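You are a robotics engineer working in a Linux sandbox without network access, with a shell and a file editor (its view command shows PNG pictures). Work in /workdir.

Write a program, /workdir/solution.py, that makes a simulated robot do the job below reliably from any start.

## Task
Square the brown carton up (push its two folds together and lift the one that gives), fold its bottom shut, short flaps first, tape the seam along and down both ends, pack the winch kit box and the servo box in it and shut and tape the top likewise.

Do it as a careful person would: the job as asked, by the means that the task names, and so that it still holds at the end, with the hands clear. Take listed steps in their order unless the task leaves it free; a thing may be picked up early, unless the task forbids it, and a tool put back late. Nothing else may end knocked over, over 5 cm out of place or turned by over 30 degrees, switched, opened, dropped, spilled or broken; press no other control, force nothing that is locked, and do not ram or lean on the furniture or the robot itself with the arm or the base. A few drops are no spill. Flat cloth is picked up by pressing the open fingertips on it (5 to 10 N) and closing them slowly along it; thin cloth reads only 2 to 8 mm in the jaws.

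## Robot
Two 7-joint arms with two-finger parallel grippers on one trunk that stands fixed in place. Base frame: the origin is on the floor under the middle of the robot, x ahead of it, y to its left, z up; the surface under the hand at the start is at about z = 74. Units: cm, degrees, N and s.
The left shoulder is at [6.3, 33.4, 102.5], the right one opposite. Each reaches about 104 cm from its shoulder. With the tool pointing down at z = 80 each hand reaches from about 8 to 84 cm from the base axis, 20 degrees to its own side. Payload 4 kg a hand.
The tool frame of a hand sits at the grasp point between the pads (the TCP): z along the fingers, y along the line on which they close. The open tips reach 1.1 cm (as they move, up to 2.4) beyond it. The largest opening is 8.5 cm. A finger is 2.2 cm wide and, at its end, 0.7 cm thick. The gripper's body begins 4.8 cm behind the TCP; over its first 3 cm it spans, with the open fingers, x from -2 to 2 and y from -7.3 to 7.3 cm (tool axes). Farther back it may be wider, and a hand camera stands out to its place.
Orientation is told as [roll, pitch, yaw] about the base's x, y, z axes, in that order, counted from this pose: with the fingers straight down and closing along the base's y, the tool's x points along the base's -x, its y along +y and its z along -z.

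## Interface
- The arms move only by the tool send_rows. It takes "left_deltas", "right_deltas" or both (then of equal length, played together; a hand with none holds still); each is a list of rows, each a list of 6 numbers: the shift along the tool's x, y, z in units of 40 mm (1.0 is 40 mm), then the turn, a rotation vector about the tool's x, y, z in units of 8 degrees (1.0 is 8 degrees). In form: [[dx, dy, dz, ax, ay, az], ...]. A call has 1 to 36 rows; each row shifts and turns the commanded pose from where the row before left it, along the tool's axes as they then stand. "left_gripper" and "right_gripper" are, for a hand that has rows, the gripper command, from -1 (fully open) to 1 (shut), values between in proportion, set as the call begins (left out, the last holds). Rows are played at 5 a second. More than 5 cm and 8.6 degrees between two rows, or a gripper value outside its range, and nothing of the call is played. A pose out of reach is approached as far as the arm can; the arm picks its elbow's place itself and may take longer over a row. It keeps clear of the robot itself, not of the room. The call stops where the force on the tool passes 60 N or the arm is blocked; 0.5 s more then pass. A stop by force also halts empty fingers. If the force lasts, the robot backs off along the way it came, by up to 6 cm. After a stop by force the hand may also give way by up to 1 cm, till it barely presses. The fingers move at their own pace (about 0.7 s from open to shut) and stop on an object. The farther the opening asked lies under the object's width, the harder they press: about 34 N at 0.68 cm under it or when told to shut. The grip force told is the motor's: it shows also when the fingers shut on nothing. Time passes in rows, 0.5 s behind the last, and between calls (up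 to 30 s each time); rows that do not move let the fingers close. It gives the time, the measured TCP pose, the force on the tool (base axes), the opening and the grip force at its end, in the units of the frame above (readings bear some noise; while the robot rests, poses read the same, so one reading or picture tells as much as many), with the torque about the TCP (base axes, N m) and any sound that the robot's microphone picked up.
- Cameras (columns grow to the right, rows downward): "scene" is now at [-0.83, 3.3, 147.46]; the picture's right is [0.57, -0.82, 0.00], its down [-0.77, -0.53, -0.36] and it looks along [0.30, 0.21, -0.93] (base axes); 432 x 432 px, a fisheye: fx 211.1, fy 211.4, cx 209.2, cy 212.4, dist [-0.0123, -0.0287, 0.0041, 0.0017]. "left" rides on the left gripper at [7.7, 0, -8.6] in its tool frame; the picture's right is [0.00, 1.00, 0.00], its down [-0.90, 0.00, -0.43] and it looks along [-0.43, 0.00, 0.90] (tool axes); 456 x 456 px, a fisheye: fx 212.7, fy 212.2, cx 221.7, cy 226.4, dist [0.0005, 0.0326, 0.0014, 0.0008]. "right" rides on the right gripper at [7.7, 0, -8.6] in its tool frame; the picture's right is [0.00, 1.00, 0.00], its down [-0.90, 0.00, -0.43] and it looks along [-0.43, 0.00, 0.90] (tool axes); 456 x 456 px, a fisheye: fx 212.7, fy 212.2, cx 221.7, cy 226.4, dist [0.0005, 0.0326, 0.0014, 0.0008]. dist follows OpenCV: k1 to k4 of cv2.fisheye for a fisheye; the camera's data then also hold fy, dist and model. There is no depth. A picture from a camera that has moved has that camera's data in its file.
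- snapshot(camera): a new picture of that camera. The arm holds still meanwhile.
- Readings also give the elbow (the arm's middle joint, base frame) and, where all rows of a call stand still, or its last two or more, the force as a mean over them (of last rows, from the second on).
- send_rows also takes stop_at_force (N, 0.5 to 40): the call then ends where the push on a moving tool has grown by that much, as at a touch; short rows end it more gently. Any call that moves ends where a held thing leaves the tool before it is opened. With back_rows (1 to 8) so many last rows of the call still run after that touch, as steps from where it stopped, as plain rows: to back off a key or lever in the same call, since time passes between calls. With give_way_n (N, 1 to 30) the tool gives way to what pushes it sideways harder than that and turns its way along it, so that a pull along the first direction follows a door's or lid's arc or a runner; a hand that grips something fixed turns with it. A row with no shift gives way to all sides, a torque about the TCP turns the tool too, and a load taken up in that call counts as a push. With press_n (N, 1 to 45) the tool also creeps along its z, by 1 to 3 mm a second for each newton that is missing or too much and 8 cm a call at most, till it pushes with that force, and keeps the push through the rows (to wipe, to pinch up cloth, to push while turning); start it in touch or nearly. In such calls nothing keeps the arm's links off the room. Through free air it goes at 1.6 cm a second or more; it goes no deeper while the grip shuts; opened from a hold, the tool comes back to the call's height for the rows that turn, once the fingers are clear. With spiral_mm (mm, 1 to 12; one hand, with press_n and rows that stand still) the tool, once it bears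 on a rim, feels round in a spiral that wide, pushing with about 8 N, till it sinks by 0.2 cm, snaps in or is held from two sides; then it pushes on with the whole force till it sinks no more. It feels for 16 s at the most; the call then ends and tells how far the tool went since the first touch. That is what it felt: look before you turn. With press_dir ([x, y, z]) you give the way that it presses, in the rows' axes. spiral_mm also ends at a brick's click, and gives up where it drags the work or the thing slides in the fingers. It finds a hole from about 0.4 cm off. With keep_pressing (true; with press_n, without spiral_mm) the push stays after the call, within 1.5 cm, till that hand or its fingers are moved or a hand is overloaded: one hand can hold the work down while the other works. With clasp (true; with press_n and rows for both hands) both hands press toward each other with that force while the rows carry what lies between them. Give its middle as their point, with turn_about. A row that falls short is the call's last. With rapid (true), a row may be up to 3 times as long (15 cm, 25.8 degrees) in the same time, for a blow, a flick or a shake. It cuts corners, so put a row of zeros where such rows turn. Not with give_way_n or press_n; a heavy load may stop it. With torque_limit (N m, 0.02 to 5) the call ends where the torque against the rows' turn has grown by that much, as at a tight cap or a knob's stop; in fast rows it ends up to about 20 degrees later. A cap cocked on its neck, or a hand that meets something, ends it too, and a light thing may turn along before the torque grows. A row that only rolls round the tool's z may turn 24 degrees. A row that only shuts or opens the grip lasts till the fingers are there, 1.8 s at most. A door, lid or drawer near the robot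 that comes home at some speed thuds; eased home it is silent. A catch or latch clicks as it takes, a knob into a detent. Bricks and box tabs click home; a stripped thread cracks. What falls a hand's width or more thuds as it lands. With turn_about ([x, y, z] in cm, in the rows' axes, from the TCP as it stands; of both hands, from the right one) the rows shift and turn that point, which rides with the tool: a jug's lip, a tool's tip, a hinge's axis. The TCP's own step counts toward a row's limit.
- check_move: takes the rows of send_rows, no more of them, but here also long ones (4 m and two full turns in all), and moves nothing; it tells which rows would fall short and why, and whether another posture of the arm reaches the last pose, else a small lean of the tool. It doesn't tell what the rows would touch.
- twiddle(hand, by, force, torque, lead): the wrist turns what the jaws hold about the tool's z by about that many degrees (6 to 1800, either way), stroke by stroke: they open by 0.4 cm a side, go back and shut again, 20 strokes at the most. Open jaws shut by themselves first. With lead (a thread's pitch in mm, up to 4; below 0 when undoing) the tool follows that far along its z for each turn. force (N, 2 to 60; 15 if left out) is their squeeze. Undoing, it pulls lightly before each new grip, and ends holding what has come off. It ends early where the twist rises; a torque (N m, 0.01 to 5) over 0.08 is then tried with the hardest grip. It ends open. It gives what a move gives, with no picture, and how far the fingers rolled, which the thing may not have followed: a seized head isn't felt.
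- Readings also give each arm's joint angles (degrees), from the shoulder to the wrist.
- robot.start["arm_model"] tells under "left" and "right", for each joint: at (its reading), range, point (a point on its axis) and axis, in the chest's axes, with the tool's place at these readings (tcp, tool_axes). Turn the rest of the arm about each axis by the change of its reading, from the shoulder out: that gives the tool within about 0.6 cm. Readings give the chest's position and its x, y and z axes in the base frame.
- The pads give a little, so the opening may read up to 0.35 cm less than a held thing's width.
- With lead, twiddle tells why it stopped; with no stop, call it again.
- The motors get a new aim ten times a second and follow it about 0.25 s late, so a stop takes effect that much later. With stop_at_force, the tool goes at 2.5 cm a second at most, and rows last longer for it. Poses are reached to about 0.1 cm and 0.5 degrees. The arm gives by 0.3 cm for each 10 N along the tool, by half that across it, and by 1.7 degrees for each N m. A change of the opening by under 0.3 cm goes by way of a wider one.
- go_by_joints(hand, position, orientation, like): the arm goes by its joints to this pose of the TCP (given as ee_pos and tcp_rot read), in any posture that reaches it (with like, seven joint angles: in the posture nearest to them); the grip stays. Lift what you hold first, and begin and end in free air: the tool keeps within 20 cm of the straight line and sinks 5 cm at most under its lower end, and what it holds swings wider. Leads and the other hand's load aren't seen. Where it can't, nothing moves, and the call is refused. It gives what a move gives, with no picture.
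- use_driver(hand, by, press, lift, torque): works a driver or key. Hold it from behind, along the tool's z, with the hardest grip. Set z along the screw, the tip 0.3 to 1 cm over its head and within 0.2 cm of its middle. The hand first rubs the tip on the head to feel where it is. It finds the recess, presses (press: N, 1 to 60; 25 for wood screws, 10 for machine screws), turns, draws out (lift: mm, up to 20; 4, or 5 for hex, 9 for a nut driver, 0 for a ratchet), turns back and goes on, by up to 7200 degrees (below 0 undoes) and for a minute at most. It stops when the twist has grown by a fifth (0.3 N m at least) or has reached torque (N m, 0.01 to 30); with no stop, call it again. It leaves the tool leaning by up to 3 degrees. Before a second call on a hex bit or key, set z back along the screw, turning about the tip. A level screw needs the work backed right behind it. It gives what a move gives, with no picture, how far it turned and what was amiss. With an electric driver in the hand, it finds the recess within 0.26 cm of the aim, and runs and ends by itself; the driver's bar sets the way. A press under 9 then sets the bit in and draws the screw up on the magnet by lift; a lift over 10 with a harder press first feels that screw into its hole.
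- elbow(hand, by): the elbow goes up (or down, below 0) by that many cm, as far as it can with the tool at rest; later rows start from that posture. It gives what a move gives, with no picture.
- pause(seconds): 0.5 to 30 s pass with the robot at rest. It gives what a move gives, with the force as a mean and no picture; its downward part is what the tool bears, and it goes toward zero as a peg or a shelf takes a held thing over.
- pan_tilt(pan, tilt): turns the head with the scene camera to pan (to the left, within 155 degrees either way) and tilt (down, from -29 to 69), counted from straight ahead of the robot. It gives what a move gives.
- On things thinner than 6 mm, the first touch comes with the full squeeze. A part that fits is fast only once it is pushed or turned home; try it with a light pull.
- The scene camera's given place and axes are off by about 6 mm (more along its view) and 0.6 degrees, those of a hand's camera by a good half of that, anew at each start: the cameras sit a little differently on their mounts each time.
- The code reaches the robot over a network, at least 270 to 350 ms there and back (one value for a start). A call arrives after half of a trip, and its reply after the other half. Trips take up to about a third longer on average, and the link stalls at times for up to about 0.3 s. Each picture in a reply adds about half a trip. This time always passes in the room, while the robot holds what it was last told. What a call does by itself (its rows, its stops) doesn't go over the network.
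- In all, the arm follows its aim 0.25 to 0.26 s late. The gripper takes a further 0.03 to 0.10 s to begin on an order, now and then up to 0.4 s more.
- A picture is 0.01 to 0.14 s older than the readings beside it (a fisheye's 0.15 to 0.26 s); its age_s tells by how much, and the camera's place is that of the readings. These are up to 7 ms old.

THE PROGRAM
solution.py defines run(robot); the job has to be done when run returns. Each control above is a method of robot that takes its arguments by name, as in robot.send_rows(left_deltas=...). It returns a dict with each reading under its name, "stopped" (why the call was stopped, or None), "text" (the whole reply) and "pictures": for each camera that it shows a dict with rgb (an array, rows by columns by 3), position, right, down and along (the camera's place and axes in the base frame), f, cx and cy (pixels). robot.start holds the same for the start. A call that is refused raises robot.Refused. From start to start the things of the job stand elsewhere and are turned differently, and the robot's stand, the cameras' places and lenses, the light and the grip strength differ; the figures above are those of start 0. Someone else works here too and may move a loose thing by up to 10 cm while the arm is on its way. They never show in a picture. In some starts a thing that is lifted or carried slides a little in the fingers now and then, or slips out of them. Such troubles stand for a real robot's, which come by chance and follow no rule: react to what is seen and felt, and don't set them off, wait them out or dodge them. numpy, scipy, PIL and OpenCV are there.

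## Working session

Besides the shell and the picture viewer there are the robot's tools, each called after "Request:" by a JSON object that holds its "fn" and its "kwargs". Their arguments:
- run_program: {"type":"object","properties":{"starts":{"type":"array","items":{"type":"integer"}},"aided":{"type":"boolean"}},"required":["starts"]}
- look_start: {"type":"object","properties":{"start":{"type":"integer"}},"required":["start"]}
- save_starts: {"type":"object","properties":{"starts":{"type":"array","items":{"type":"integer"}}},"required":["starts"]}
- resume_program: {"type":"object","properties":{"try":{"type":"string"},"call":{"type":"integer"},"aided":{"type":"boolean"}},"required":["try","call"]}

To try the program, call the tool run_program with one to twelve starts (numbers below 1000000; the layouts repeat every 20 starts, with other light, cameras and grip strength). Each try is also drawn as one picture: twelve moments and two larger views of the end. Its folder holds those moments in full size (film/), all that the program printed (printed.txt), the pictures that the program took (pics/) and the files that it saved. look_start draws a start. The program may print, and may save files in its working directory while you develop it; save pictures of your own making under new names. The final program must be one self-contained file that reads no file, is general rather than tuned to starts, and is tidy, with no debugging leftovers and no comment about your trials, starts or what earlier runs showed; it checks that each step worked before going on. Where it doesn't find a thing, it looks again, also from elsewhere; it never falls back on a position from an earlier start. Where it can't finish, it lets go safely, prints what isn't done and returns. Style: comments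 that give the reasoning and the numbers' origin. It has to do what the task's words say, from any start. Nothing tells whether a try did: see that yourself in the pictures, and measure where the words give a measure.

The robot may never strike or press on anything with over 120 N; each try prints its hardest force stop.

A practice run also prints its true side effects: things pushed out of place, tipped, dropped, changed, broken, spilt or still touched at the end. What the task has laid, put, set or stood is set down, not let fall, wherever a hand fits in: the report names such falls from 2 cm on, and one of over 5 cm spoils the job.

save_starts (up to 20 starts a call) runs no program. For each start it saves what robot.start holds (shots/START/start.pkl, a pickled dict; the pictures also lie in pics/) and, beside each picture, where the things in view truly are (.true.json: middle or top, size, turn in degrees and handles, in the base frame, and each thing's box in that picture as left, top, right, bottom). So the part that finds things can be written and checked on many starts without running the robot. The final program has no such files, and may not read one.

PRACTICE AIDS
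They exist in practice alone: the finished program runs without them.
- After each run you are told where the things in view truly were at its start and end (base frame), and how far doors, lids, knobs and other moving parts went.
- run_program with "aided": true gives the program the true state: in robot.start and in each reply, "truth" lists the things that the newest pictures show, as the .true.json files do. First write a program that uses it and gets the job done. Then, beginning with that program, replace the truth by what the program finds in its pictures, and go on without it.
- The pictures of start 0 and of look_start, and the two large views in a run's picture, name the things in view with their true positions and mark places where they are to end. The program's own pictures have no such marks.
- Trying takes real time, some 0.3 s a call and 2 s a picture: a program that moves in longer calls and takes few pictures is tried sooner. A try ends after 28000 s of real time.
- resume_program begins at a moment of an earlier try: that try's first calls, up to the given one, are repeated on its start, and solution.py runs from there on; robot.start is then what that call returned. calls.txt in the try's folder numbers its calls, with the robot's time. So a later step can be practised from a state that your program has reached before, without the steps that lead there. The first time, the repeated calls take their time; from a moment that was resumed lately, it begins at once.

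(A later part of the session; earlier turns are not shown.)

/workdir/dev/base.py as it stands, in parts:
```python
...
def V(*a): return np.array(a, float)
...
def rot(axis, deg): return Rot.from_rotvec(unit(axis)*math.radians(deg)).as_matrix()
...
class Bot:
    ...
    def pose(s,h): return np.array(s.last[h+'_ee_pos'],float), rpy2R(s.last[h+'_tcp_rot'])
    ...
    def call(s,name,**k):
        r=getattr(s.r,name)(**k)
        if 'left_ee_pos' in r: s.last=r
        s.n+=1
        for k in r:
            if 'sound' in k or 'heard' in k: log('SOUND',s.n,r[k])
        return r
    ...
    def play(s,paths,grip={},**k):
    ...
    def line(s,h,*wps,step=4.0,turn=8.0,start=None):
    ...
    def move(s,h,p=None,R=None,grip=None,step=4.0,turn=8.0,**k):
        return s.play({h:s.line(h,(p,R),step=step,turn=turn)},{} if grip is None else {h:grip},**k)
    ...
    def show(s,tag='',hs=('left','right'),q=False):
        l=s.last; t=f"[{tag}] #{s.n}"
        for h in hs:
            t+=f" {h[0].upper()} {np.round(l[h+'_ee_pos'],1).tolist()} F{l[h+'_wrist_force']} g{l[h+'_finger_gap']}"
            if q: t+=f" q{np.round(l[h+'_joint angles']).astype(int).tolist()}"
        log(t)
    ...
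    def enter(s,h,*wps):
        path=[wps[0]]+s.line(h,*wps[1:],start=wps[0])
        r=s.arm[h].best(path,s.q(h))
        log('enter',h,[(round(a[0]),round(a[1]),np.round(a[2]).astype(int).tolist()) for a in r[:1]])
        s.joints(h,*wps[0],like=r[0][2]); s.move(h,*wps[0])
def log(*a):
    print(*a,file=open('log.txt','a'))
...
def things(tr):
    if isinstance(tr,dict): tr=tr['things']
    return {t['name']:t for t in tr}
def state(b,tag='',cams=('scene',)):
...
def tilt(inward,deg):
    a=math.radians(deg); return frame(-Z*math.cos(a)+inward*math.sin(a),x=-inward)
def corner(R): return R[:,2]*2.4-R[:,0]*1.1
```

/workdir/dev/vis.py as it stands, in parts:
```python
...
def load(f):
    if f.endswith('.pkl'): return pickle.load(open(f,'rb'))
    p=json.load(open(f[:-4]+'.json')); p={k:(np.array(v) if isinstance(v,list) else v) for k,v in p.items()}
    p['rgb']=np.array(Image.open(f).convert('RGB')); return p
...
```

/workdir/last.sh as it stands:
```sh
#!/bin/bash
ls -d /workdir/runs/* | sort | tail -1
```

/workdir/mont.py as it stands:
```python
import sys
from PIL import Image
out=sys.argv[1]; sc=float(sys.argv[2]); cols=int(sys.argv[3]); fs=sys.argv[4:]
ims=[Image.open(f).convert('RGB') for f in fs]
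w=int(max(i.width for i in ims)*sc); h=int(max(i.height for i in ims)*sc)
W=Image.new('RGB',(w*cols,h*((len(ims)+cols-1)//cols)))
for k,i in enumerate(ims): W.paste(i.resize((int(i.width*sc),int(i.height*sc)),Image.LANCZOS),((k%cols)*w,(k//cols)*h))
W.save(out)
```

```bash
cd /workdir; cat dev/e9.py; cat dev/gun.py; ls runs; ls dev; cat shots/12/*.true.json 2>/dev/null | head -50; ls shots/12 shots/12/pics
```

```text
def square(b,c,el,over=150):
    RL=tilt(-el,7); RR=tilt(el,-2)
    pl=c+el*11.0-corner(RL)+Z*.32; pr=c-el*27-corner(RR)+Z*.2
    b.play({h:[b.cmd[h]] for h in b.cmd},{'left':1,'right':1})
    b.enter('right',(pr+Z*20,RR),(pr,RR),(pr+el*10+Z*15,tilt(el,30))); b.enter('left',(pl+Z*20,RL),(pl,RL),(pl-el*8,tilt(-el,42)))
    b.play({'left':b.line('left',(pl+Z*3+el*.5,RL),(pl+el*.5,RL),(pl,RL),step=2),'right':b.line('right',(pr+Z*3,RR),(pr,RR),step=2)}); b.show('at')
    b.move('right',pr+el*3,stop_at_force=4,step=.3)
    d=[float(x) for x in RR.T@el]
    b.move('right',b.cmd['right'][0]+Z*2.5,RR,step=.2,press_n=28,press_dir=d); b.show(f'up'); state(b,f'u')
    b.move('right',b.cmd['right'][0]+Z*3,RR,step=.3,press_n=8,press_dir=d); b.show(f'up')
    T=state(b,f'u')
    A0=c+el*11.0
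    def poses(a):
        s=np.interp(a,[25,115],[0,9]); A=A0-el*s; B=A-el*22+Z*.35
        tl=np.interp(a,[25,45,115],[7,7,42]); tr=np.interp(a,[25,45],[0,30]); r=np.interp(a,[25,45,70],[14.6,14.3,13.3])
        A_=math.radians(a); RL=tilt(-el,tl); RR=tilt(el,tr)
        P=B+r*(-math.cos(A_)*el+math.sin(A_)*Z)+.35*(-math.sin(A_)*el-math.cos(A_)*Z)-el*np.interp(a,[25,45,60],[.6,.2,0])
        h=.1+2.2*math.sin(math.radians(tl))
        return (A+Z*h+el*np.interp(a,[45,90,115],[0,.35,1.1])-corner(RL),RL),(P-corner(RR),RR)
    for a0,a1 in ((27,45),(45,70),(70,90),(90,115)):
        ps=[poses(a) for a in np.arange(a0,a1+.1,1.5 if a0<45 else 2.5)]
        b.play({'left':[p[0] for p in ps],'right':[p[1] for p in ps]}); b.show(str(a1)); state(b,f'a{a1}')
    return
def run(robot):
    b=Bot(robot)
    T=things(robot.start['truth'])
    c=V(*T['brown carton']['centre']); c[2]=74; yaw=T['brown carton']['yaw']
    ef=rot(Z,yaw+90)@X; el=np.cross(Z,ef)
    b.call('pan_tilt',pan=-12,tilt=55)
    square(b,c,el)
    p,R=b.cmd['right']; pl,RL=b.cmd['left']
    b.play({'right':b.line('right',(p-Z*1.5,R),step=.3),'left':b.line('left',(pl+el*.5,RL),step=.1)}); b.show('down'); state(b,'d1')
    b.move('left',pl+el*7+Z*4); b.show('away'); state(b,'d2')
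    b.move('right',V(*(p-el*1)[:2],74+7.3-corner(R)[2]),step=.4); b.show('low'); state(b,'d3')
    b.move('right',b.cmd['right'][0]+Z*7-el*1,step=.5); b.show('up'); state(b,'d4')
    b.move('right',b.cmd['right'][0]-el*8,step=.5); b.show('off'); state(b,'d5')
def gunR(beta,pull=-X):
    """tool rotation with gun upright; u points away from pull, beta below level"""
    a=math.radians(beta); u=-pull*math.cos(a)-Z*math.sin(a); w=-pull*math.sin(a)+Z*math.cos(a)
    return np.column_stack([-u,w,-np.cross(u,w)])
ROLLER=V(-19.6,-3.35,0)
def gunpose(c,beta,pull=-X):
    R=gunR(beta,pull); return c-R@ROLLER,R
002_start4
003_start11
004_start11
005_start11
006_start11
007_start11
008_start12
009_start11
010_start11
011_start11
012_start11
base.py
e1.py
e2.py
e3.py
e4.py
e5.py
e6.py
e7.py
e8.py
e9.py
gun.py
kin.py
vis.py
shots/12:
pics
start.pkl

shots/12/pics:
000_left.json
000_left.png
000_left.true.json
000_right.json
000_right.png
000_right.true.json
000_scene.json
000_scene.png
000_scene.true.json
```

```bash
cd /workdir; python3 -c "
import json
for c in ('right','scene'):
    d=json.load(open(f'shots/12/pics/000_{c}.true.json'))
    print(type(d))
    if isinstance(d,dict):
        print([k for k in d]); d=d['things']
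    for t in d: print(t)
"; ls runs/007_start11 runs/007_start11/film; cat runs/007_start11/log.txt | cut -c1-220; cat runs/008_start12/log.txt | cut -c1-220
```

```text
<class 'dict'>
['time_s', 'things']
{'name': 'brown carton', 'centre': [45.1, -6.7, 74.2], 'size': [22.0, 10.1, 0.4], 'yaw': -95.0, 'tilt': 0, 'foot_top_z': [74.0, 74.3]}
{'name': 'winch kit box', 'centre': [37.9, 28.0, 76.2], 'size': [12.0, 5.5, 4.4], 'yaw': 30.0, 'tilt': 0, 'foot_top_z': [74.0, 78.4], 'box': [426, 86, 474, 173]}
{'name': 'brown carton inside', 'top': [40.6, -6.3, 81.8], 'size': [20.8, 13.8], 'yaw': -95.0}
{'name': 'servo box', 'centre': [63.9, 11.1, 75.8], 'size': [7.5, 5.0, 3.6], 'yaw': 85.0, 'tilt': 0, 'foot_top_z': [74.0, 77.6], 'box': [346, 235, 392, 271]}
{'name': 'brown carton back top flap', 'centre': [52.7, -22.4, 75.1], 'handles': [[55.6, -22.6, 75.1]], 'moves': 'turns', 'axis': [0.08, 1.0, 0.0], 'pivot': [48.9, -22.1, 75.1], 'now': 0.0, 'shut_open': [90.0, 0.0], 'box': [124, 162, 270, 221]}
{'name': 'brown carton back wall', 'centre': [43.8, -21.6, 75.1], 'moves': 'turns', 'axis': [-1.0, 0.08, 0.0], 'pivot': [42.9, -32.6, 74.9], 'now': 178.0, 'shut_open': [90.0, 0.0], 'box': [115, 92, 286, 178]}
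{'name': 'brown carton front top flap', 'centre': [53.9, -7.4, 74.2], 'handles': [[56.9, -7.7, 74.2]], 'moves': 'turns', 'axis': [-0.08, -1.0, 0.0], 'pivot': [50.1, -7.1, 74.2], 'now': 0.0, 'shut_open': [90.0, 0.0], 'box': [262, 173, 340, 225]}
{'name': 'brown carton left top flap', 'centre': [53.8, -3.9, 74.8], 'handles': [[56.8, -4.2, 74.8]], 'moves': 'turns', 'axis': [0.08, 1.0, -0.03], 'pivot': [50.0, -3.6, 74.8], 'now': 0.0, 'shut_open': [90.0, 0.0], 'box': [264, 171, 354, 224]}
{'name': 'brown carton back bottom flap', 'centre': [35.0, -20.9, 75.1], 'handles': [[31.7, -24.2, 75.1]], 'moves': 'turns', 'axis': [-0.08, -1.0, 0.0], 'pivot': [38.8, -21.2, 75.1], 'now': 0.0, 'shut_open': [90.0, 0.0], 'box': [116, 43, 291, 110]}
{'name': 'brown carton left wall', 'centre': [45.4, -3.2, 74.8], 'moves': 'turns', 'axis': [-1.0, 0.08, 0.0], 'pivot': [44.7, -10.7, 74.9], 'now': 2.0, 'shut_open': [90.0, 0.0], 'box': [268, 106, 373, 185]}
{'name': 'brown carton front bottom flap', 'centre': [36.2, -6.0, 74.2], 'handles': [[33.5, -2.2, 74.2]], 'moves': 'turns', 'axis': [0.08, 1.0, 0.0], 'pivot': [40.0, -6.3, 74.2], 'now': 0.0, 'shut_open': [90.0, 0.0], 'box': [272, 55, 379, 122]}
{'name': 'brown carton left bottom flap', 'centre': [36.9, -2.5, 74.8], 'handles': [[33.7, -4.6, 74.9]], 'moves': 'turns', 'axis': [-0.08, -1.0, 0.03], 'pivot': [40.7, -2.8, 74.8], 'now': 0.0, 'shut_open': [90.0, 0.0], 'box': [275, 56, 381, 132]}
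{'name': 'carton leaflet', 'centre': [82.1, -16.5, 87.3], 'size': [42.0, 19.3, 26.5], 'yaw': -84.0, 'tilt': 0, 'foot_top_z': [74.0, 100.5], 'box': [111, 271, 393, 440]}
{'name': 'red tape gun', 'centre': [48.0, -48.9, 76.9], 'size': [30.7, 12.5, 5.8], 'yaw': 14.0, 'tilt': 0, 'foot_top_z': [74.0, 79.8], 'handles': [[39.3, -52.9, 76.9]], 'box': [-15, 66, 108, 266]}
{'name': 'teal club t-shirt', 'centre': [80.1, 28.1, 77.8], 'corners': [[69.9, 35.2, 74.7], [82.3, 17.1, 75.1], [90.0, 20.9, 74.9], [77.7, 37.8, 74.7]], 'top_z': 87.7, 'box': [348, 262, 440, 360]}
<class 'dict'>
['time_s', 'things']
{'name': 'brown carton', 'centre': [45.1, -6.7, 74.2], 'size': [22.0, 10.1, 0.4], 'yaw': -95.0, 'tilt': 0, 'foot_top_z': [74.0, 74.3]}
{'name': 'winch kit box', 'centre': [37.9, 28.0, 76.2], 'size': [12.0, 5.5, 4.4], 'yaw': 30.0, 'tilt': 0, 'foot_top_z': [74.0, 78.4], 'box': [133, 165, 158, 199]}
{'name': 'brown carton inside', 'top': [40.6, -6.3, 81.8], 'size': [20.8, 13.8], 'yaw': -95.0}
{'name': 'servo box', 'centre': [63.9, 11.1, 75.8], 'size': [7.5, 5.0, 3.6], 'yaw': 85.0, 'tilt': 0, 'foot_top_z': [74.0, 77.6], 'box': [184, 127, 204, 142]}
{'name': 'brown carton back top flap', 'centre': [52.7, -22.4, 75.1], 'handles': [[55.6, -22.6, 75.1]], 'moves': 'turns', 'axis': [0.08, 1.0, 0.0], 'pivot': [48.9, -22.1, 75.1], 'now': 0.0, 'shut_open': [90.0, 0.0], 'box': [245, 151, 294, 173]}
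{'name': 'brown carton back wall', 'centre': [43.8, -21.6, 75.1], 'moves': 'turns', 'axis': [-1.0, 0.08, 0.0], 'pivot': [42.9, -32.6, 74.9], 'now': 178.0, 'shut_open': [90.0, 0.0], 'box': [241, 165, 295, 194]}
{'name': 'brown carton front top flap', 'centre': [53.9, -7.4, 74.2], 'handles': [[56.9, -7.7, 74.2]], 'moves': 'turns', 'axis': [-0.08, -1.0, 0.0], 'pivot': [50.1, -7.1, 74.2], 'now': 0.0, 'shut_open': [90.0, 0.0]}
{'name': 'brown carton left top flap', 'centre': [53.8, -3.9, 74.8], 'handles': [[56.8, -4.2, 74.8]], 'moves': 'turns', 'axis': [0.08, 1.0, -0.03], 'pivot': [50.0, -3.6, 74.8], 'now': 0.0, 'shut_open': [90.0, 0.0], 'box': [209, 146, 245, 165]}
{'name': 'brown carton back bottom flap', 'centre': [35.0, -20.9, 75.1], 'handles': [[31.7, -24.2, 75.1]], 'moves': 'turns', 'axis': [-0.08, -1.0, 0.0], 'pivot': [38.8, -21.2, 75.1], 'now': 0.0, 'shut_open': [90.0, 0.0], 'box': [241, 185, 294, 211]}
{'name': 'brown carton left wall', 'centre': [45.4, -3.2, 74.8], 'moves': 'turns', 'axis': [-1.0, 0.08, 0.0], 'pivot': [44.7, -10.7, 74.9], 'now': 2.0, 'shut_open': [90.0, 0.0], 'box': [205, 160, 244, 184]}
{'name': 'brown carton front bottom flap', 'centre': [36.2, -6.0, 74.2], 'handles': [[33.5, -2.2, 74.2]], 'moves': 'turns', 'axis': [0.08, 1.0, 0.0], 'pivot': [40.0, -6.3, 74.2], 'now': 0.0, 'shut_open': [90.0, 0.0], 'box': [202, 187, 257, 207]}
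{'name': 'brown carton left bottom flap', 'centre': [36.9, -2.5, 74.8], 'handles': [[33.7, -4.6, 74.9]], 'moves': 'turns', 'axis': [-0.08, -1.0, 0.03], 'pivot': [40.7, -2.8, 74.8], 'now': 0.0, 'shut_open': [90.0, 0.0], 'box': [202, 180, 242, 202]}
{'name': 'carton leaflet', 'centre': [82.1, -16.5, 87.3], 'size': [42.0, 19.3, 26.5], 'yaw': -84.0, 'tilt': 0, 'foot_top_z': [74.0, 100.5], 'box': [211, 65, 308, 134]}
{'name': 'red tape gun', 'centre': [48.0, -48.9, 76.9], 'size': [30.7, 12.5, 5.8], 'yaw': 14.0, 'tilt': 0, 'foot_top_z': [74.0, 79.8], 'handles': [[39.3, -52.9, 76.9]], 'box': [308, 143, 345, 208]}
{'name': 'teal club t-shirt', 'centre': [80.1, 28.1, 77.8], 'corners': [[69.9, 35.2, 74.7], [82.3, 17.1, 75.1], [90.0, 20.9, 74.9], [77.7, 37.8, 74.7]], 'top_z': 87.7, 'box': [144, 92, 188, 128]}
runs/007_start11:
35s_scene.pkl
35s_scene.png
5s_scene.pkl
5s_scene.png
back110_scene.pkl
back110_scene.png
back90_scene.pkl
back90_scene.png
calls.txt
film
film.png
log.txt
pics
printed.txt
s_scene.pkl
s_scene.png
solution.py
top_scene.pkl
top_scene.png
u_scene.pkl
u_scene.png

runs/007_start11/film:
00_32s.png
01_39s.png
02_43s.png
03_50s.png
04_53s.png
05_60s.png
06_66s.png
07_71s.png
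08_75s.png
09_81s.png
10_112s.png
11_113s.png
<s> backB=0 backT=0 backW=178 frontB=0 frontT=0 leftB=0 leftT=0 leftW=2 rightB=-0 rightT=-0 rightW=2 | [49.5, -6.0, 74.2] yaw -90.0 tilt 0
[at] #1 L [49.4, 6.4, 76.5] F[0.1, 0.3, 1.4] g0.01 R [49.4, -34.1, 77.2] F[0.5, -0.6, 0.3] g0.0
STOP stopped in row 7 (right hand): the force on the tool changed by as muc
[up] #3 L [49.6, 7.9, 76.5] F[-0.1, 19.5, 5.2] g0.01 R [49.4, -31.1, 79.7] F[0.5, -24.2, 2.7] g0.0
<u> backB=0 backT=0 backW=168 frontB=0 frontT=0 leftB=0 leftT=0 leftW=12 rightB=-0 rightT=-0 rightW=12 | [49.7, -4.4, 74.2] yaw -90.0 tilt 0
[up] #4 L [49.5, 7.1, 76.5] F[-0.3, 8.7, 2.1] g0.01 R [49.5, -31.4, 82.7] F[0.3, -6.9, 1.2] g0.0
<u> backB=0 backT=0 backW=161 frontB=0 frontT=0 leftB=0 leftT=0 leftW=19 rightB=-0 rightT=-0 rightW=19 | [49.6, -5.2, 74.5] yaw -90.0 tilt 2
[40] #5 L [49.5, 7.1, 76.5] F[0.5, 7.5, 2.1] g0.01 R [49.5, -30.5, 84.8] F[0.8, -6.8, 1.6] g0.0
<u> backB=0 backT=0 backW=145 frontB=0 frontT=0 leftB=0 leftT=0 leftW=35 rightB=-0 rightT=-0 rightW=35 | [49.6, -5.4, 74.2] yaw -90.0 tilt 0
[40] #6 L [49.7, 7.8, 76.9] F[1.6, 3.2, 7.2] g0.01 R [49.6, -30.6, 84.9] F[0.0, -7.9, 3.2] g0.0
<u> backB=0 backT=0 backW=140 frontB=0 frontT=0 leftB=0 leftT=0 leftW=40 rightB=-0 rightT=-0 rightW=40 | [49.7, -5.5, 75.0] yaw -90.0 tilt 4
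[top] #7 L [49.7, 7.8, 76.9] F[1.4, 3.5, 7.2] g0.01 R [49.6, -18.8, 91.2] F[-1.6, -2.4, 19.6] g0.0
<top> backB=0 backT=0 backW=86 frontB=0 frontT=0 leftB=0 leftT=0 leftW=94 rightB=-0 rightT=-0 rightW=94 | [49.7, -5.6, 75.1] yaw -90.0 tilt 5
[back] #8 L [49.7, 7.8, 76.9] F[1.1, 4.1, 7.5] g0.01 R [49.6, -29.7, 86.0] F[-0.3, -9.1, 6.7] g0.0
<back90> backB=0 backT=0 backW=134 frontB=0 frontT=0 leftB=0 leftT=0 leftW=46 rightB=-0 rightT=-0 rightW=46 | [49.8, -5.6, 75.1] yaw -90.0 tilt 5
<5s> backB=0 backT=0 backW=134 frontB=0 frontT=0 leftB=0 leftT=0 leftW=46 rightB=-0 rightT=-0 rightW=46 | [49.8, -5.5, 75.1] yaw -90.0 tilt 5
[top] #10 L [49.7, 7.8, 76.8] F[2.7, 2.2, 6.4] g0.01 R [49.4, -13.6, 89.3] F[0.8, -1.3, 0.4] g0.0
<top> backB=0 backT=0 backW=63 frontB=0 frontT=0 leftB=0 leftT=0 leftW=117 rightB=-0 rightT=-0 rightW=117 | [49.8, -5.7, 75.2] yaw -90.0 tilt 5
[back] #11 L [49.7, 7.6, 76.8] F[1.9, 1.1, 5.1] g0.01 R [49.4, -29.3, 85.6] F[-0.2, -0.3, -0.4] g0.0
<back110> backB=0 backT=0 backW=126 frontB=0 frontT=0 leftB=0 leftT=0 leftW=54 rightB=-0 rightT=-0 rightW=54 | [49.8, -5.7, 75.0] yaw -90.0 tilt 4
<5s> backB=0 backT=0 backW=126 frontB=0 frontT=0 leftB=0 leftT=0 leftW=54 rightB=-0 rightT=-0 rightW=54 | [49.8, -5.8, 75.0] yaw -90.0 tilt 4
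<35s> backB=0 backT=0 backW=126 frontB=0 frontT=0 leftB=0 leftT=0 leftW=54 rightB=-0 rightT=-0 rightW=54 | [49.7, -5.8, 75.0] yaw -90.0 tilt 4
enter left [(31, 37, [-10, 52, -84, 87, -130, -80, 21])]
enter right [(32, 24, [-32, 16, -37, 106, 11, 62, -104])]
[at] #7 L [46.1, 5.8, 76.5] F[-0.5, 1.8, 3.4] g0.01 R [42.7, -34.8, 77.2] F[0.2, 0.6, 0.1] g0.0
STOP stopped in row 7 (right hand): the force on the tool changed by as muc
[up] #9 L [46.4, 7.0, 76.5] F[1.4, 19.7, 4.0] g0.01 R [42.8, -31.8, 79.8] F[-1.4, -22.9, 3.2] g0.0
[up] #10 L [46.3, 6.3, 76.5] F[1.4, 7.7, 1.5] g0.01 R [42.9, -32.1, 82.7] F[-0.1, -6.9, 0.8] g0.0
<u> backB=0 backT=0 backW=163 frontB=0 frontT=0 leftB=0 leftT=0 leftW=17 rightB=-0 | [45.2, -6.0, 74.7] yaw -95.0 tilt 3
[45] #11 L [46.3, 6.4, 76.5] F[1.7, 10.1, 1.8] g0.01 R [43.2, -30.4, 85.5] F[-1.6, -11.8, 6.5] g0.0
<u> backB=0 backT=0 backW=142 frontB=0 frontT=0 leftB=0 leftT=0 leftW=38 rightB=-0 | [45.2, -6.0, 74.2] yaw -95.0 tilt 0
[45] #12 L [46.3, 7.3, 76.6] F[0.7, 5.9, -1.9] g0.01 R [43.2, -30.1, 85.4] F[-0.5, -7.1, 3.7] g0.0
<u> backB=0 backT=0 backW=141 frontB=0 frontT=0 leftB=0 leftT=0 leftW=39 rightB=-0 | [45.2, -5.6, 74.5] yaw -95.0 tilt 2
LAG right 1.8 [-21.2, 25.0, -40.3, 111.6, 1.9, 42.1, -111.5] 
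[arc90] #13 L [46.3, 7.6, 76.7] F[0.7, 11.0, -1.2] g0.01 R [44.2, -18.8, 91.3] F[-1.6, -3.8, 31.2] g0.0
<arc> backB=0 backT=0 backW=90 frontB=0 frontT=0 leftB=0 leftT=0 leftW=90 rightB=-0 | [45.3, -5.4, 74.6] yaw -94.0 tilt 2
STOP stopped in row 3 (right hand): the force on the tool passed its limit 
[arc30] #14 L [46.3, 7.6, 76.7] F[-0.4, 2.0, -1.3] g0.01 R [44.3, -19.2, 91.3] F[-1.7, -1.8, 5.4] g0.0
<arc> backB=0 backT=0 backW=92 frontB=0 frontT=0 leftB=0 leftT=0 leftW=88 rightB=-0 | [45.4, -5.5, 74.6] yaw -94.0 tilt 2
LAG right 1.7 [-21.0, 24.9, -39.3, 111.5, 1.5, 42.8, -110.5] 
[arc90] #15 L [46.3, 8.0, 76.6] F[-0.2, 8.4, -1.5] g0.01 R [44.0, -19.3, 91.2] F[-7.4, -5.9, 39.9] g0.0
<arc> backB=0 backT=0 backW=94 frontB=0 frontT=0 leftB=0 leftT=0 leftW=86 rightB=-0 | [45.2, -5.1, 74.6] yaw -95.0 tilt 2
STOP stopped in row 2 (right hand): the force on the tool passed its limit 
[arc30] #18 L [46.4, 7.8, 76.6] F[-0.6, 2.2, 1.5] g0.01 R [44.4, -19.3, 91.3] F[-1.9, -2.7, 5.3] g0.0
<arc> backB=0 backT=0 backW=93 frontB=0 frontT=0 leftB=0 leftT=0 leftW=87 rightB=-0 | [45.4, -5.3, 74.6] yaw -94.0 tilt 2
LAG right 1.6 [-20.8, 25.0, -39.0, 111.3, 1.2, 42.6, -110.4] 
[arc90] #19 L [46.4, 8.2, 76.6] F[-1.3, 7.4, 0.7] g0.01 R [44.2, -19.2, 91.2] F[-5.2, -7.3, 39.9] g0.0
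<arc> backB=0 backT=0 backW=94 frontB=0 frontT=0 leftB=0 leftT=0 leftW=86 rightB=-0 | [45.4, -4.9, 74.5] yaw -95.0 tilt 2
STOP stopped in row 2 (right hand): the force on the tool passed its limit 
[arc30] #20 L [46.4, 8.2, 76.6] F[-0.8, 2.1, 1.4] g0.01 R [44.3, -19.1, 91.3] F[-2.0, -2.6, 4.8] g0.0
<arc> backB=0 backT=0 backW=94 frontB=0 frontT=0 leftB=0 leftT=0 leftW=86 rightB=-0 | [45.4, -4.9, 74.5] yaw -94.0 tilt 2
[arc90] #21 L [46.5, 8.2, 76.6] F[0.3, 1.0, 3.2] g0.01 R [44.0, -19.2, 89.4] F[0.7, 1.0, -0.4] g0.0
<arc> backB=0 backT=0 backW=154 frontB=0 frontT=0 leftB=0 leftT=0 leftW=26 rightB=-0 | [45.4, -4.8, 74.3] yaw -95.0 tilt 1
[arc30] #22 L [46.5, 8.2, 76.6] F[1.7, -0.2, 2.9] g0.01 R [43.0, -31.8, 82.0] F[1.3, -0.1, -0.4] g0.0
<arc> backB=0 backT=0 backW=154 frontB=0 frontT=0 leftB=0 leftT=0 leftW=26 rightB=-0 | [45.4, -4.8, 74.3] yaw -95.0 tilt 1
[arc90] #23 L [46.5, 8.2, 76.6] F[1.3, 1.5, 3.1] g0.01 R [43.9, -19.2, 89.5] F[-0.1, 0.3, -0.4] g0.0
<arc> backB=0 backT=0 backW=154 frontB=0 frontT=0 leftB=0 leftT=0 leftW=26 rightB=-0 | [45.4, -4.8, 74.2] yaw -95.0 tilt 0
[arc30] #24 L [46.5, 8.2, 76.6] F[1.3, 0.2, 2.0] g0.01 R [42.9, -31.8, 81.7] F[0.6, 0.5, 0.5] g0.0
<arc> backB=0 backT=0 backW=154 frontB=0 frontT=0 leftB=0 leftT=0 leftW=26 rightB=-0 | [45.4, -4.8, 74.2] yaw -95.0 tilt 0
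[arc90] #25 L [46.5, 8.2, 76.6] F[0.1, 0.8, 2.0] g0.01 R [44.0, -19.1, 89.5] F[-0.5, -0.2, 0.8] g0.0
<arc> backB=0 backT=0 backW=154 frontB=0 frontT=0 leftB=0 leftT=0 leftW=26 rightB=-0 | [45.4, -4.8, 74.2] yaw -95.0 tilt 0
<z> backB=0 backT=0 backW=154 frontB=0 frontT=0 leftB=0 leftT=0 leftW=26 rightB=-0 rightT=-0 rightW=26 | [45.4, -4.8, 74.2] yaw -95.0 tilt 0
```

View /workdir/start0/pics/000_right.png

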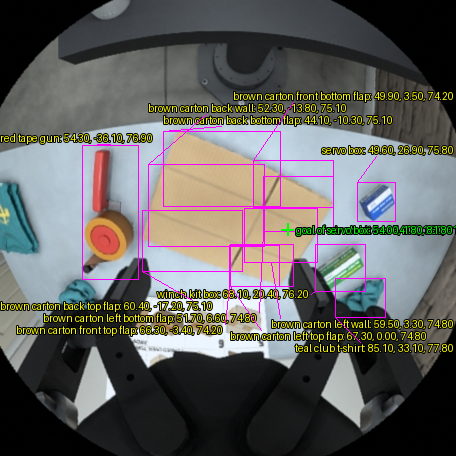

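```bash
cd /workdir; cat > dev/sq.py <<'EOF'
def square(b,c,el,over=150,dbg=True):
    RL=tilt(-el,7); RR=tilt(el,-2)
    pl=c+el*11.0-corner(RL)+Z*.32; pr=c-el*27-corner(RR)+Z*.2
    b.play({h:[b.cmd[h]] for h in b.cmd},{'left':1,'right':1})
    b.enter('right',(pr+Z*20,RR),(pr,RR),(pr+el*10+Z*15,tilt(el,-38)),(pr+el*20+Z*8,tilt(el,-45))); b.enter('left',(pl+Z*20,RL),(pl,RL),(pl-el*8,tilt(-el,42)))
    b.play({'left':b.line('left',(pl+Z*3+el*.5,RL),(pl+el*.5,RL),(pl,RL),step=2),'right':b.line('right',(pr+Z*3,RR),(pr,RR),step=2)}); b.show('at')
    b.move('right',pr+el*3,stop_at_force=4,step=.3)
    d=[float(x) for x in RR.T@el]
    b.move('right',b.cmd['right'][0]+Z*2.5,RR,step=.2,press_n=28,press_dir=d); b.show(f'up')
    b.move('right',b.cmd['right'][0]+Z*3,RR,step=.3,press_n=8,press_dir=d); b.show(f'up')
    if dbg: state(b,f'u')
    A0=c+el*11.0; side=V(-1.1,0,1.7)
    p,R=b.pose('right'); C=p+R@side; log('C',(C-A0)@el,C[2]-74)
    def poses(a):
        A=A0-el*np.interp(a,[20,110],[0,9]); r=math.radians(a)
        D=math.hypot(22+15*math.cos(r),15*math.sin(r))+.3; g=math.atan2(15*math.sin(r),22+15*math.cos(r))+math.radians(2)
        C=A+D*(-math.cos(g)*el+math.sin(g)*Z)+Z*.4
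        RR=tilt(el,-math.degrees(g)*np.interp(a,[20,40],[.2,1]))
        tl=np.interp(a,[70,110],[7,40]); RL=tilt(-el,tl); h=.1+2.2*math.sin(math.radians(tl))
        return (A+Z*h+el*np.interp(a,[45,90,115],[0,.35,1.0])-corner(RL),RL),(C-RR@side,RR)
    for a0,a1 in ((23,45),(45,70),(70,90),(90,110)):
        ps=[poses(a) for a in np.arange(a0,a1+.1,2)]
        b.play({'left':[p[0] for p in ps],'right':[p[1] for p in ps]}); b.show(str(a1))
        if dbg: state(b,f'a{a1}')
    p,R=b.cmd['right']
    b.move('right',p-Z*3,step=.2,stop_at_force=3); b.show('down')
    if dbg: state(b,'d1')
    p,R=b.cmd['right']; pl,RL=b.cmd['left']
    def arc(a): r=math.radians(a); return 15*(-math.cos(r)*el+math.sin(r)*Z)
    path=lambda a0,a1:[(p+arc(a)-arc(110)-Z*.2,R) for a in np.arange(a0,a1+.1,2)]
    b.play({'right':path(112,120),'left':b.line('left',(pl+el*4+Z*1.5,RL),step=1)}); b.show('120')
    if dbg: state(b,'d2')
    b.move('left',pl+el*14+Z*14)
    b.play({'right':path(122,over)}); b.show('over')
    if dbg: state(b,'d3')
    b.play({'right':path(100,over)[::-1]}); b.move('right',b.cmd['right'][0]-el*8+Z*3); b.show('off')
    state(b,'d4')
EOF
cat > dev/e10.py <<'EOF'
def run(robot):
    b=Bot(robot)
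    T=things(robot.start['truth'])
    c=V(*T['brown carton']['centre']); c[2]=74; yaw=T['brown carton']['yaw']
    ef=rot(Z,yaw+90)@X; el=np.cross(Z,ef)
    b.call('pan_tilt',pan=-12,tilt=55)
    square(b,c,el)
EOF
./mk.sh dev/sq.py dev/e10.py; cat mk.sh lg.sh
```

```text
#!/bin/bash
cat dev/base.py dev/kin.py "$@" > solution.py && python3 -c "import ast;ast.parse(open('solution.py').read())"
#!/bin/bash
date +%T; sed -e 's/[a-z]*[BT]=-*0 //g' $(/workdir/last.sh)/log.txt | grep -v '^STOP stopped in row .*changed' | cut -c1-${1:-260}
```

Request:
{"fn": "run_program", "kwargs": {"starts": [12], "aided": true}}

```text
start 12: the program ran to its end; ended at 78 s after 29 calls; force stops 1, the hardest at 62 N; side effects: carton back is still touched; picture: runs/013_start12/film.png
truly, at the start (base frame, cm): brown carton middle [45.1, -6.7, 74.2], turned -95.0 degrees; winch kit box middle [37.9, 28.0, 76.2], turned 30.0 degrees; brown carton inside top [40.6, -6.3, 81.8], turned -95.0 degrees; servo box middle [63.9, 11.1, 75.8], turned 85.0 degrees; brown carton back top flap middle [52.7, -22.4, 75.1], turned to 0.0 degrees (shut 90.0, open 0.0); brown carton back wall middle [43.8, -21.6, 75.1], turned to 178.0 degrees (shut 90.0, open 0.0); brown carton front top flap middle [53.9, -7.4, 74.2], turned to 0.0 degrees (shut 90.0, open 0.0); brown carton left top flap middle [53.8, -3.9, 74.8], turned to 0.0 degrees (shut 90.0, open 0.0); brown carton back bottom flap middle [35.0, -20.9, 75.1], turned to 0.0 degrees (shut 90.0, open 0.0); brown carton left wall middle [45.4, -3.2, 74.8], turned to 2.0 degrees (shut 90.0, open 0.0); brown carton front bottom flap middle [36.2, -6.0, 74.2], turned to 0.0 degrees (shut 90.0, open 0.0); brown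 carton left bottom flap middle [36.9, -2.5, 74.8], turned to 0.0 degrees (shut 90.0, open 0.0); carton leaflet middle [82.1, -16.5, 87.3], turned -84.0 degrees; red tape gun middle [48.0, -48.9, 76.9], turned 14.0 degrees; teal club t-shirt middle [80.1, 28.1, 77.8]
truly, at the end (base frame, cm): brown carton middle [44.3, -18.9, 74.2], turned -94.0 degrees; winch kit box middle [37.9, 28.0, 76.2], turned 30.0 degrees; brown carton inside top [39.9, -18.6, 81.8], turned -94.0 degrees; servo box middle [63.9, 11.1, 75.8], turned 85.0 degrees; brown carton back wall middle [44.8, -12.8, 88.2], turned to 66.0 degrees (shut 90.0, open 0.0); brown carton right wall middle [43.7, -27.0, 81.3], turned to 114.0 degrees (shut 90.0, open 0.0); brown carton back bottom flap middle [35.9, -12.2, 88.2], turned to 0.0 degrees (shut 90.0, open 0.0); brown carton back top flap middle [53.6, -13.5, 88.2], turned to 0.0 degrees (shut 90.0, open 0.0); brown carton right bottom flap middle [35.2, -26.4, 81.3], turned to -0.0 degrees (shut 90.0, open 0.0); brown carton right top flap middle [52.2, -27.7, 81.3], turned to -0.0 degrees (shut 90.0, open 0.0); brown carton front bottom flap middle [35.5, -18.3, 74.2], turned to 0.2 degrees (shut 90.0, open 0.0); brown carton front top flap middle [53.2, -19.6, 74.2], turned to 0.3 degrees (shut 90.0, open 0.0); brown carton left wall middle [45.4, -4.8, 81.1], turned to 114.0 degrees (shut 90.0, open 0.0); brown carton left bottom flap middle [36.9, -4.1, 81.1], turned to 0.0 degrees (shut 90.0, open 0.0); brown carton left top flap middle [53.9, -5.4, 81.1], turned to 0.0 degrees (shut 90.0, open 0.0); red tape gun middle [48.0, -48.9, 76.9], turned 14.0 degrees
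truly, parts that move: brown carton back top flap turns from 90 (shut) to 0 (open) degrees: 0 at the start, 0 to 0 on the way, 0 at the end; brown carton back wall turns from 90 (shut) to 0 (open) degrees: 178 at the start, 44.9 to 178 on the way, 66 at the end; brown carton front top flap turns from 90 (shut) to 0 (open) degrees: 0 at the start, 0 to 0.3 on the way, 0.3 at the end; brown carton left top flap turns from 90 (shut) to 0 (open) degrees: 0 at the start, 0 to 0 on the way, 0 at the end; brown carton back bottom flap turns from 90 (shut) to 0 (open) degrees: 0 at the start, 0 to 0 on the way, 0 at the end; brown carton left wall turns from 90 (shut) to 0 (open) degrees: 2 at the start, 2 to 135.1 on the way, 114 at the end; brown carton front bottom flap turns from 90 (shut) to 0 (open) degrees: 0 at the start, 0 to 0.2 on the way, 0.2 at the end; brown carton left bottom flap turns from 90 (shut) to 0 (open) degrees: 0 at the start, 0 to 0 on the way, 0 at the end
```

```bash
cd /workdir; ./lg.sh 200
```

```text
18:41:54
enter right [(19, 21, [-23, 15, -28, 106, 10, 61, -104])]
enter left [(30, 38, [15, 28, -24, 88, 5, 62, -123])]
[at] #7 L [46.2, 5.8, 76.5] F[0.1, 1.1, 3.6] g0.01 R [42.7, -34.5, 76.6] F[-0.8, -0.9, -0.2] g0.0
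[up] #9 L [46.5, 7.4, 76.5] F[1.7, 22.9, 4.4] g0.01 R [42.8, -31.4, 79.2] F[-2.0, -24.9, 3.3] g0.0
[up] #10 L [46.4, 6.5, 76.5] F[0.9, 8.6, 1.5] g0.01 R [42.8, -31.9, 82.1] F[-0.7, -7.0, 0.7] g0.0
<u> backW=159 leftW=21 | [45.1, -5.9, 74.4] yaw -95.0 tilt 1
C -35.18828880128685 6.398574249550762
[45] #11 L [46.1, 3.6, 76.5] F[0.8, 4.0, -1.6] g0.01 R [43.2, -30.9, 88.1] F[0.0, -3.6, 0.5] g0.0
<a45> backW=138 leftW=42 | [44.9, -8.9, 74.8] yaw -94.0 tilt 3
[70] #12 L [45.9, 1.4, 76.5] F[0.4, 2.8, -0.6] g0.01 R [43.2, -27.6, 91.6] F[0.4, -1.9, 1.3] g0.0
<a70> backW=112 leftW=68 | [44.7, -11.2, 74.6] yaw -95.0 tilt 2
[90] #13 L [45.7, -0.2, 76.7] F[0.0, 1.3, -1.2] g0.01 R [43.6, -23.9, 92.3] F[-0.8, -2.8, 0.3] g0.0
<a90> backW=89 leftW=91 | [44.5, -13.4, 74.7] yaw -95.0 tilt 1
[110] #14 L [45.7, -1.2, 76.6] F[0.3, 0.6, 0.3] g0.01 R [44.0, -20.6, 91.7] F[-0.8, 0.3, 7.6] g0.0
<a110> backW=75 leftW=105 | [44.4, -15.2, 74.2] yaw -95.0 tilt 0
[down] #15 L [45.7, -1.2, 76.6] F[0.4, -0.1, -0.5] g0.01 R [44.0, -20.5, 91.7] F[0.7, -0.2, 3.2] g0.0
<d1> backW=75 leftW=105 | [44.4, -15.2, 74.2] yaw -95.0 tilt 0
[120] #16 L [46.0, 2.8, 78.1] F[0.7, -0.4, 0.4] g0.01 R [44.2, -17.9, 90.7] F[0.9, 3.5, 11.3] g0.0
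<d2> backW=64 leftW=116 rightW=116 | [44.4, -15.2, 74.2] yaw -95.0 tilt 0
LAG right 3.1 [40.9, 51.4, -7.8, 77.0, 31.5, 91.4, -154.9] 
[over] #18 L [47.1, 13.0, 90.7] F[-0.8, 0.2, 1.0] g0.01 R [44.6, -14.1, 87.7] F[2.6, -13.4, 46.7] g0.0
<d3> backW=45 leftW=135 rightW=135 | [44.4, -15.7, 74.2] yaw -95.0 tilt 0
STOP stopped in row 3 (right hand): the force on the tool passed its limit 
[off] #20 L [47.1, 13.0, 90.6] F[0.9, -0.1, -0.5] g0.01 R [44.0, -22.2, 90.8] F[-0.6, 1.6, 3.6] g0.0
<d4> backW=66 leftW=114 rightW=114 | [44.3, -18.9, 74.2] yaw -94.0 tilt 0
```

```bash
cd /workdir; r=$(./last.sh); python3 mont.py tmp/m.png 1 3 $r/a70_scene.png $r/a110_scene.png $r/d2_scene.png $r/d3_scene.png $r/d4_scene.png; cat $r/calls.txt | tail -20 | cut -c1-150
```

```text
10 47.1 s send_rows
11 47.5 s snapshot
12 51.1 s send_rows
13 51.4 s snapshot
14 55.2 s send_rows
15 55.5 s snapshot
16 58.9 s send_rows
17 59.2 s snapshot
18 62.6 s send_rows
19 63.0 s snapshot
20 64.7 s send_rows
21 65.0 s snapshot
22 67.2 s send_rows
23 67.5 s snapshot
24 69.8 s send_rows
25 73.6 s send_rows
26 74.0 s snapshot
27 75.5 s send_rows
28 77.0 s send_rows
29 77.3 s snapshot
```

View /workdir/tmp/m.png

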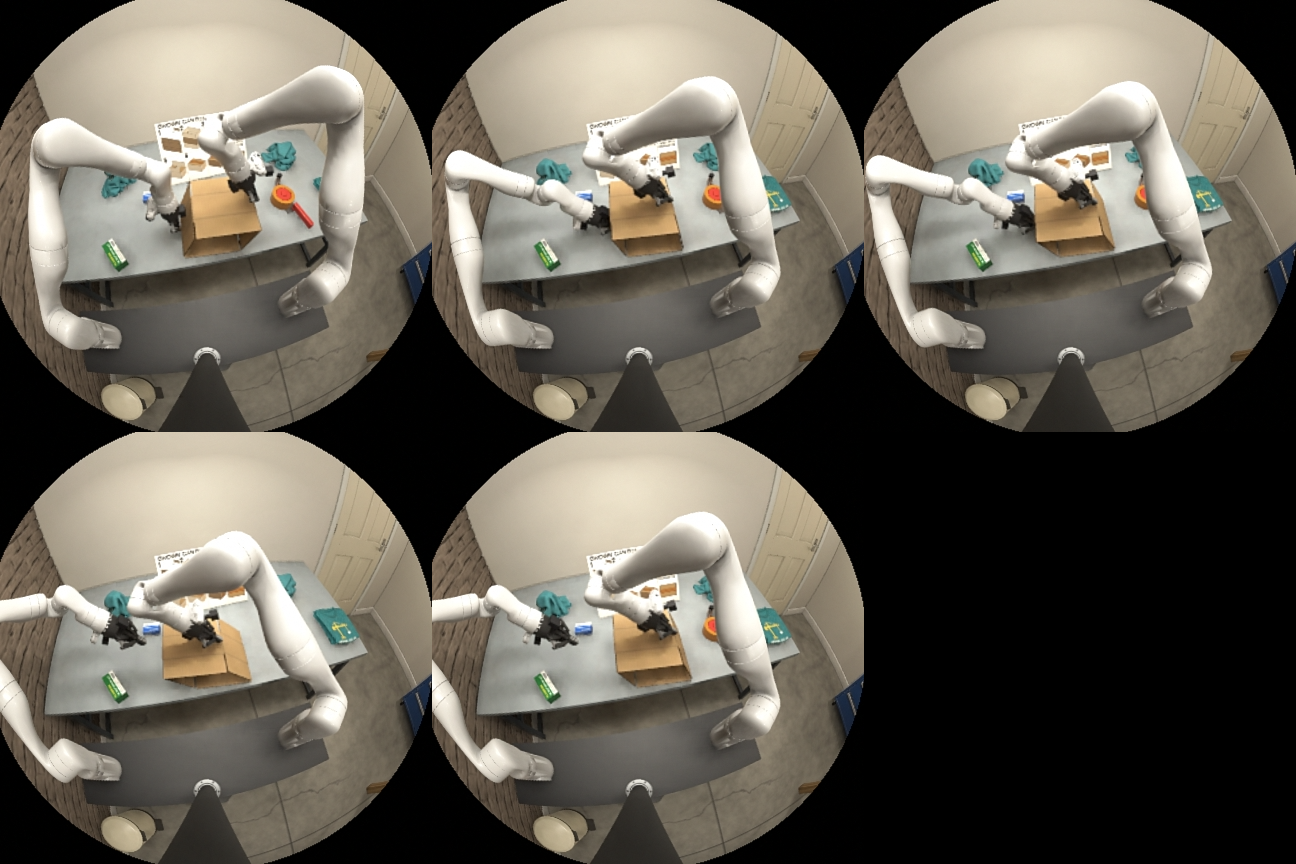

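```bash
cd /workdir
cat > dev/e11.py <<'EOF'
def run(robot):
    b=Bot(robot)
    ef=rot(Z,-5)@X; el=np.cross(Z,ef)
    p,R=b.cmd['right']; pl,RL=b.cmd['left']
    def arc(a): r=math.radians(a); return 15*(-math.cos(r)*el+math.sin(r)*Z)
    path=lambda a0,a1:[(p+arc(a)-arc(116),R) for a in np.arange(a0,a1+.1,1.5)]
    b.move('left',pl+el*10+Z*12)
    b.play({'right':path(117,140)},stop_at_force=10); b.show('over'); state(b,'d3')
    b.play({'right':path(120,132)[::-1]}); b.show('120'); state(b)
    b.play({'right':path(105,120)[::-1]}); b.show('105'); state(b)
    b.move('right',b.cmd['right'][0]-el*3+Z*1.2,step=.5); b.show('off'); state(b)
    b.move('right',b.cmd['right'][0]-el*3+Z*.3,step=.5); b.show('off'); state(b)
    b.move('right',b.cmd['right'][0]-el*3+Z*.3,step=.5); b.show('off'); state(b)
    b.move('right',b.cmd['right'][0]-el*5+Z*2,step=.5); b.show('off'); state(b,'d4')
    b.call('pause',seconds=20); state(b)
EOF
./mk.sh dev/e11.py
```

```text
(no output)
```

Request:
{"fn": "resume_program", "kwargs": {"try": "runs/013_start12", "call": 23, "aided": true}}

```text
start 12: the program ran to its end; ended at 113 s after 17 calls; force stops 0; side effects: none; picture: runs/014_start12/film.png
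truly, at the start (base frame, cm): brown carton middle [45.1, -6.7, 74.2], turned -95.0 degrees; winch kit box middle [37.9, 28.0, 76.2], turned 30.0 degrees; brown carton inside top [40.6, -6.3, 81.8], turned -95.0 degrees; servo box middle [63.9, 11.1, 75.8], turned 85.0 degrees; brown carton back top flap middle [52.7, -22.4, 75.1], turned to 0.0 degrees (shut 90.0, open 0.0); brown carton back wall middle [43.8, -21.6, 75.1], turned to 178.0 degrees (shut 90.0, open 0.0); brown carton front top flap middle [53.9, -7.4, 74.2], turned to 0.0 degrees (shut 90.0, open 0.0); brown carton left top flap middle [53.8, -3.9, 74.8], turned to 0.0 degrees (shut 90.0, open 0.0); brown carton back bottom flap middle [35.0, -20.9, 75.1], turned to 0.0 degrees (shut 90.0, open 0.0); brown carton left wall middle [45.4, -3.2, 74.8], turned to 2.0 degrees (shut 90.0, open 0.0); brown carton front bottom flap middle [36.2, -6.0, 74.2], turned to 0.0 degrees (shut 90.0, open 0.0); brown carton left bottom flap middle [36.9, -2.5, 74.8], turned to 0.0 degrees (shut 90.0, open 0.0); carton leaflet middle [82.1, -16.5, 87.3], turned -84.0 degrees; red tape gun middle [48.0, -48.9, 76.9], turned 14.0 degrees; teal club t-shirt middle [80.1, 28.1, 77.8]
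truly, at the end (base frame, cm): brown carton middle [44.4, -15.1, 74.2], turned -95.0 degrees; winch kit box middle [37.9, 28.0, 76.2], turned 30.0 degrees; brown carton inside top [40.0, -14.7, 81.8], turned -95.0 degrees; servo box middle [63.9, 11.1, 75.8], turned 85.0 degrees; brown carton right wall middle [43.4, -26.7, 81.8], turned to 86.3 degrees (shut 90.0, open 0.0); brown carton right bottom flap middle [34.9, -26.0, 81.8], turned to -0.0 degrees (shut 90.0, open 0.0); brown carton right top flap middle [51.9, -27.5, 81.8], turned to -0.0 degrees (shut 90.0, open 0.0); brown carton left wall middle [45.4, -4.4, 81.9], turned to 86.3 degrees (shut 90.0, open 0.0); brown carton back wall middle [44.3, -16.0, 89.5], turned to 93.7 degrees (shut 90.0, open 0.0); brown carton left top flap middle [53.8, -5.2, 81.9], turned to 0.0 degrees (shut 90.0, open 0.0); brown carton left bottom flap middle [36.9, -3.7, 81.9], turned to 0.0 degrees (shut 90.0, open 0.0); brown carton back bottom flap middle [35.5, -15.3, 89.5], turned to 0.0 degrees (shut 90.0, open 0.0); brown carton back top flap middle [53.2, -16.8, 89.5], turned to 0.0 degrees (shut 90.0, open 0.0); red tape gun middle [48.0, -48.9, 76.9], turned 14.0 degrees; brown carton front bottom flap middle [35.6, -14.3, 74.2], turned to 0.0 degrees (shut 90.0, open 0.0); brown carton front top flap middle [53.3, -15.9, 74.2], turned to 0.0 degrees (shut 90.0, open 0.0)
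truly, parts that move: brown carton back top flap turns from 90 (shut) to 0 (open) degrees: 0 at the start, 0 to 0 on the way, 0 at the end; brown carton back wall turns from 90 (shut) to 0 (open) degrees: 178 at the start, 45 to 178 on the way, 93.7 at the end; brown carton front top flap turns from 90 (shut) to 0 (open) degrees: 0 at the start, 0 to 0 on the way, 0 at the end; brown carton left top flap turns from 90 (shut) to 0 (open) degrees: 0 at the start, 0 to 0 on the way, 0 at the end; brown carton back bottom flap turns from 90 (shut) to 0 (open) degrees: 0 at the start, 0 to 0 on the way, 0 at the end; brown carton left wall turns from 90 (shut) to 0 (open) degrees: 2 at the start, 2 to 135 on the way, 86.3 at the end; brown carton front bottom flap turns from 90 (shut) to 0 (open) degrees: 0 at the start, 0 to 0 on the way, 0 at the end; brown carton left bottom flap turns from 90 (shut) to 0 (open) degrees: 0 at the start, 0 to 0 on the way, 0 at the end
```

```bash
cd /workdir; ./lg.sh 200
```

```text
18:47:58
[over] #2 L [47.2, 13.0, 90.1] F[-1.2, -0.4, 0.2] g0.03 R [44.4, -14.6, 87.6] F[1.2, 2.0, 3.0] g0.02
<d3> backW=45 leftW=135 rightW=135 | [44.4, -14.9, 74.2] yaw -95.0 tilt 0
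[120] #3 L [47.2, 13.0, 90.1] F[-0.3, -0.2, 0.8] g0.03 R [44.3, -17.2, 89.5] F[-0.1, 0.0, 1.1] g0.02
<> backW=56 leftW=124 rightW=124 | [44.5, -15.0, 74.2] yaw -95.0 tilt 0
[105] #4 L [47.2, 13.0, 90.1] F[0.0, 1.0, 0.9] g0.03 R [44.0, -20.8, 91.2] F[0.1, 1.5, 4.8] g0.02
<> backW=72 leftW=108 | [44.4, -15.1, 74.2] yaw -95.0 tilt 0
[off] #5 L [47.2, 13.0, 90.1] F[-0.2, 0.0, 0.8] g0.03 R [43.6, -23.8, 92.1] F[0.6, 0.0, 0.7] g0.02
<> backW=84 leftW=96 | [44.4, -15.1, 74.2] yaw -95.0 tilt 0
[off] #6 L [47.2, 13.0, 90.1] F[0.3, -0.4, -0.8] g0.03 R [43.5, -26.7, 92.4] F[0.7, -0.2, 0.5] g0.02
<> backW=94 leftW=86 | [44.4, -15.1, 74.2] yaw -95.0 tilt 0
[off] #7 L [47.2, 13.0, 90.1] F[-0.4, -0.3, -0.3] g0.03 R [43.1, -29.7, 92.8] F[0.3, 0.1, 1.5] g0.02
<> backW=94 leftW=86 | [44.4, -15.1, 74.2] yaw -95.0 tilt 0
[off] #8 L [47.2, 13.0, 90.1] F[0.0, 0.3, 0.0] g0.03 R [42.6, -34.8, 94.7] F[-0.2, -1.4, -0.3] g0.02
<d4> backW=94 leftW=86 | [44.4, -15.1, 74.2] yaw -95.0 tilt 0
<> backW=94 leftW=86 | [44.4, -15.1, 74.2] yaw -95.0 tilt 0
```

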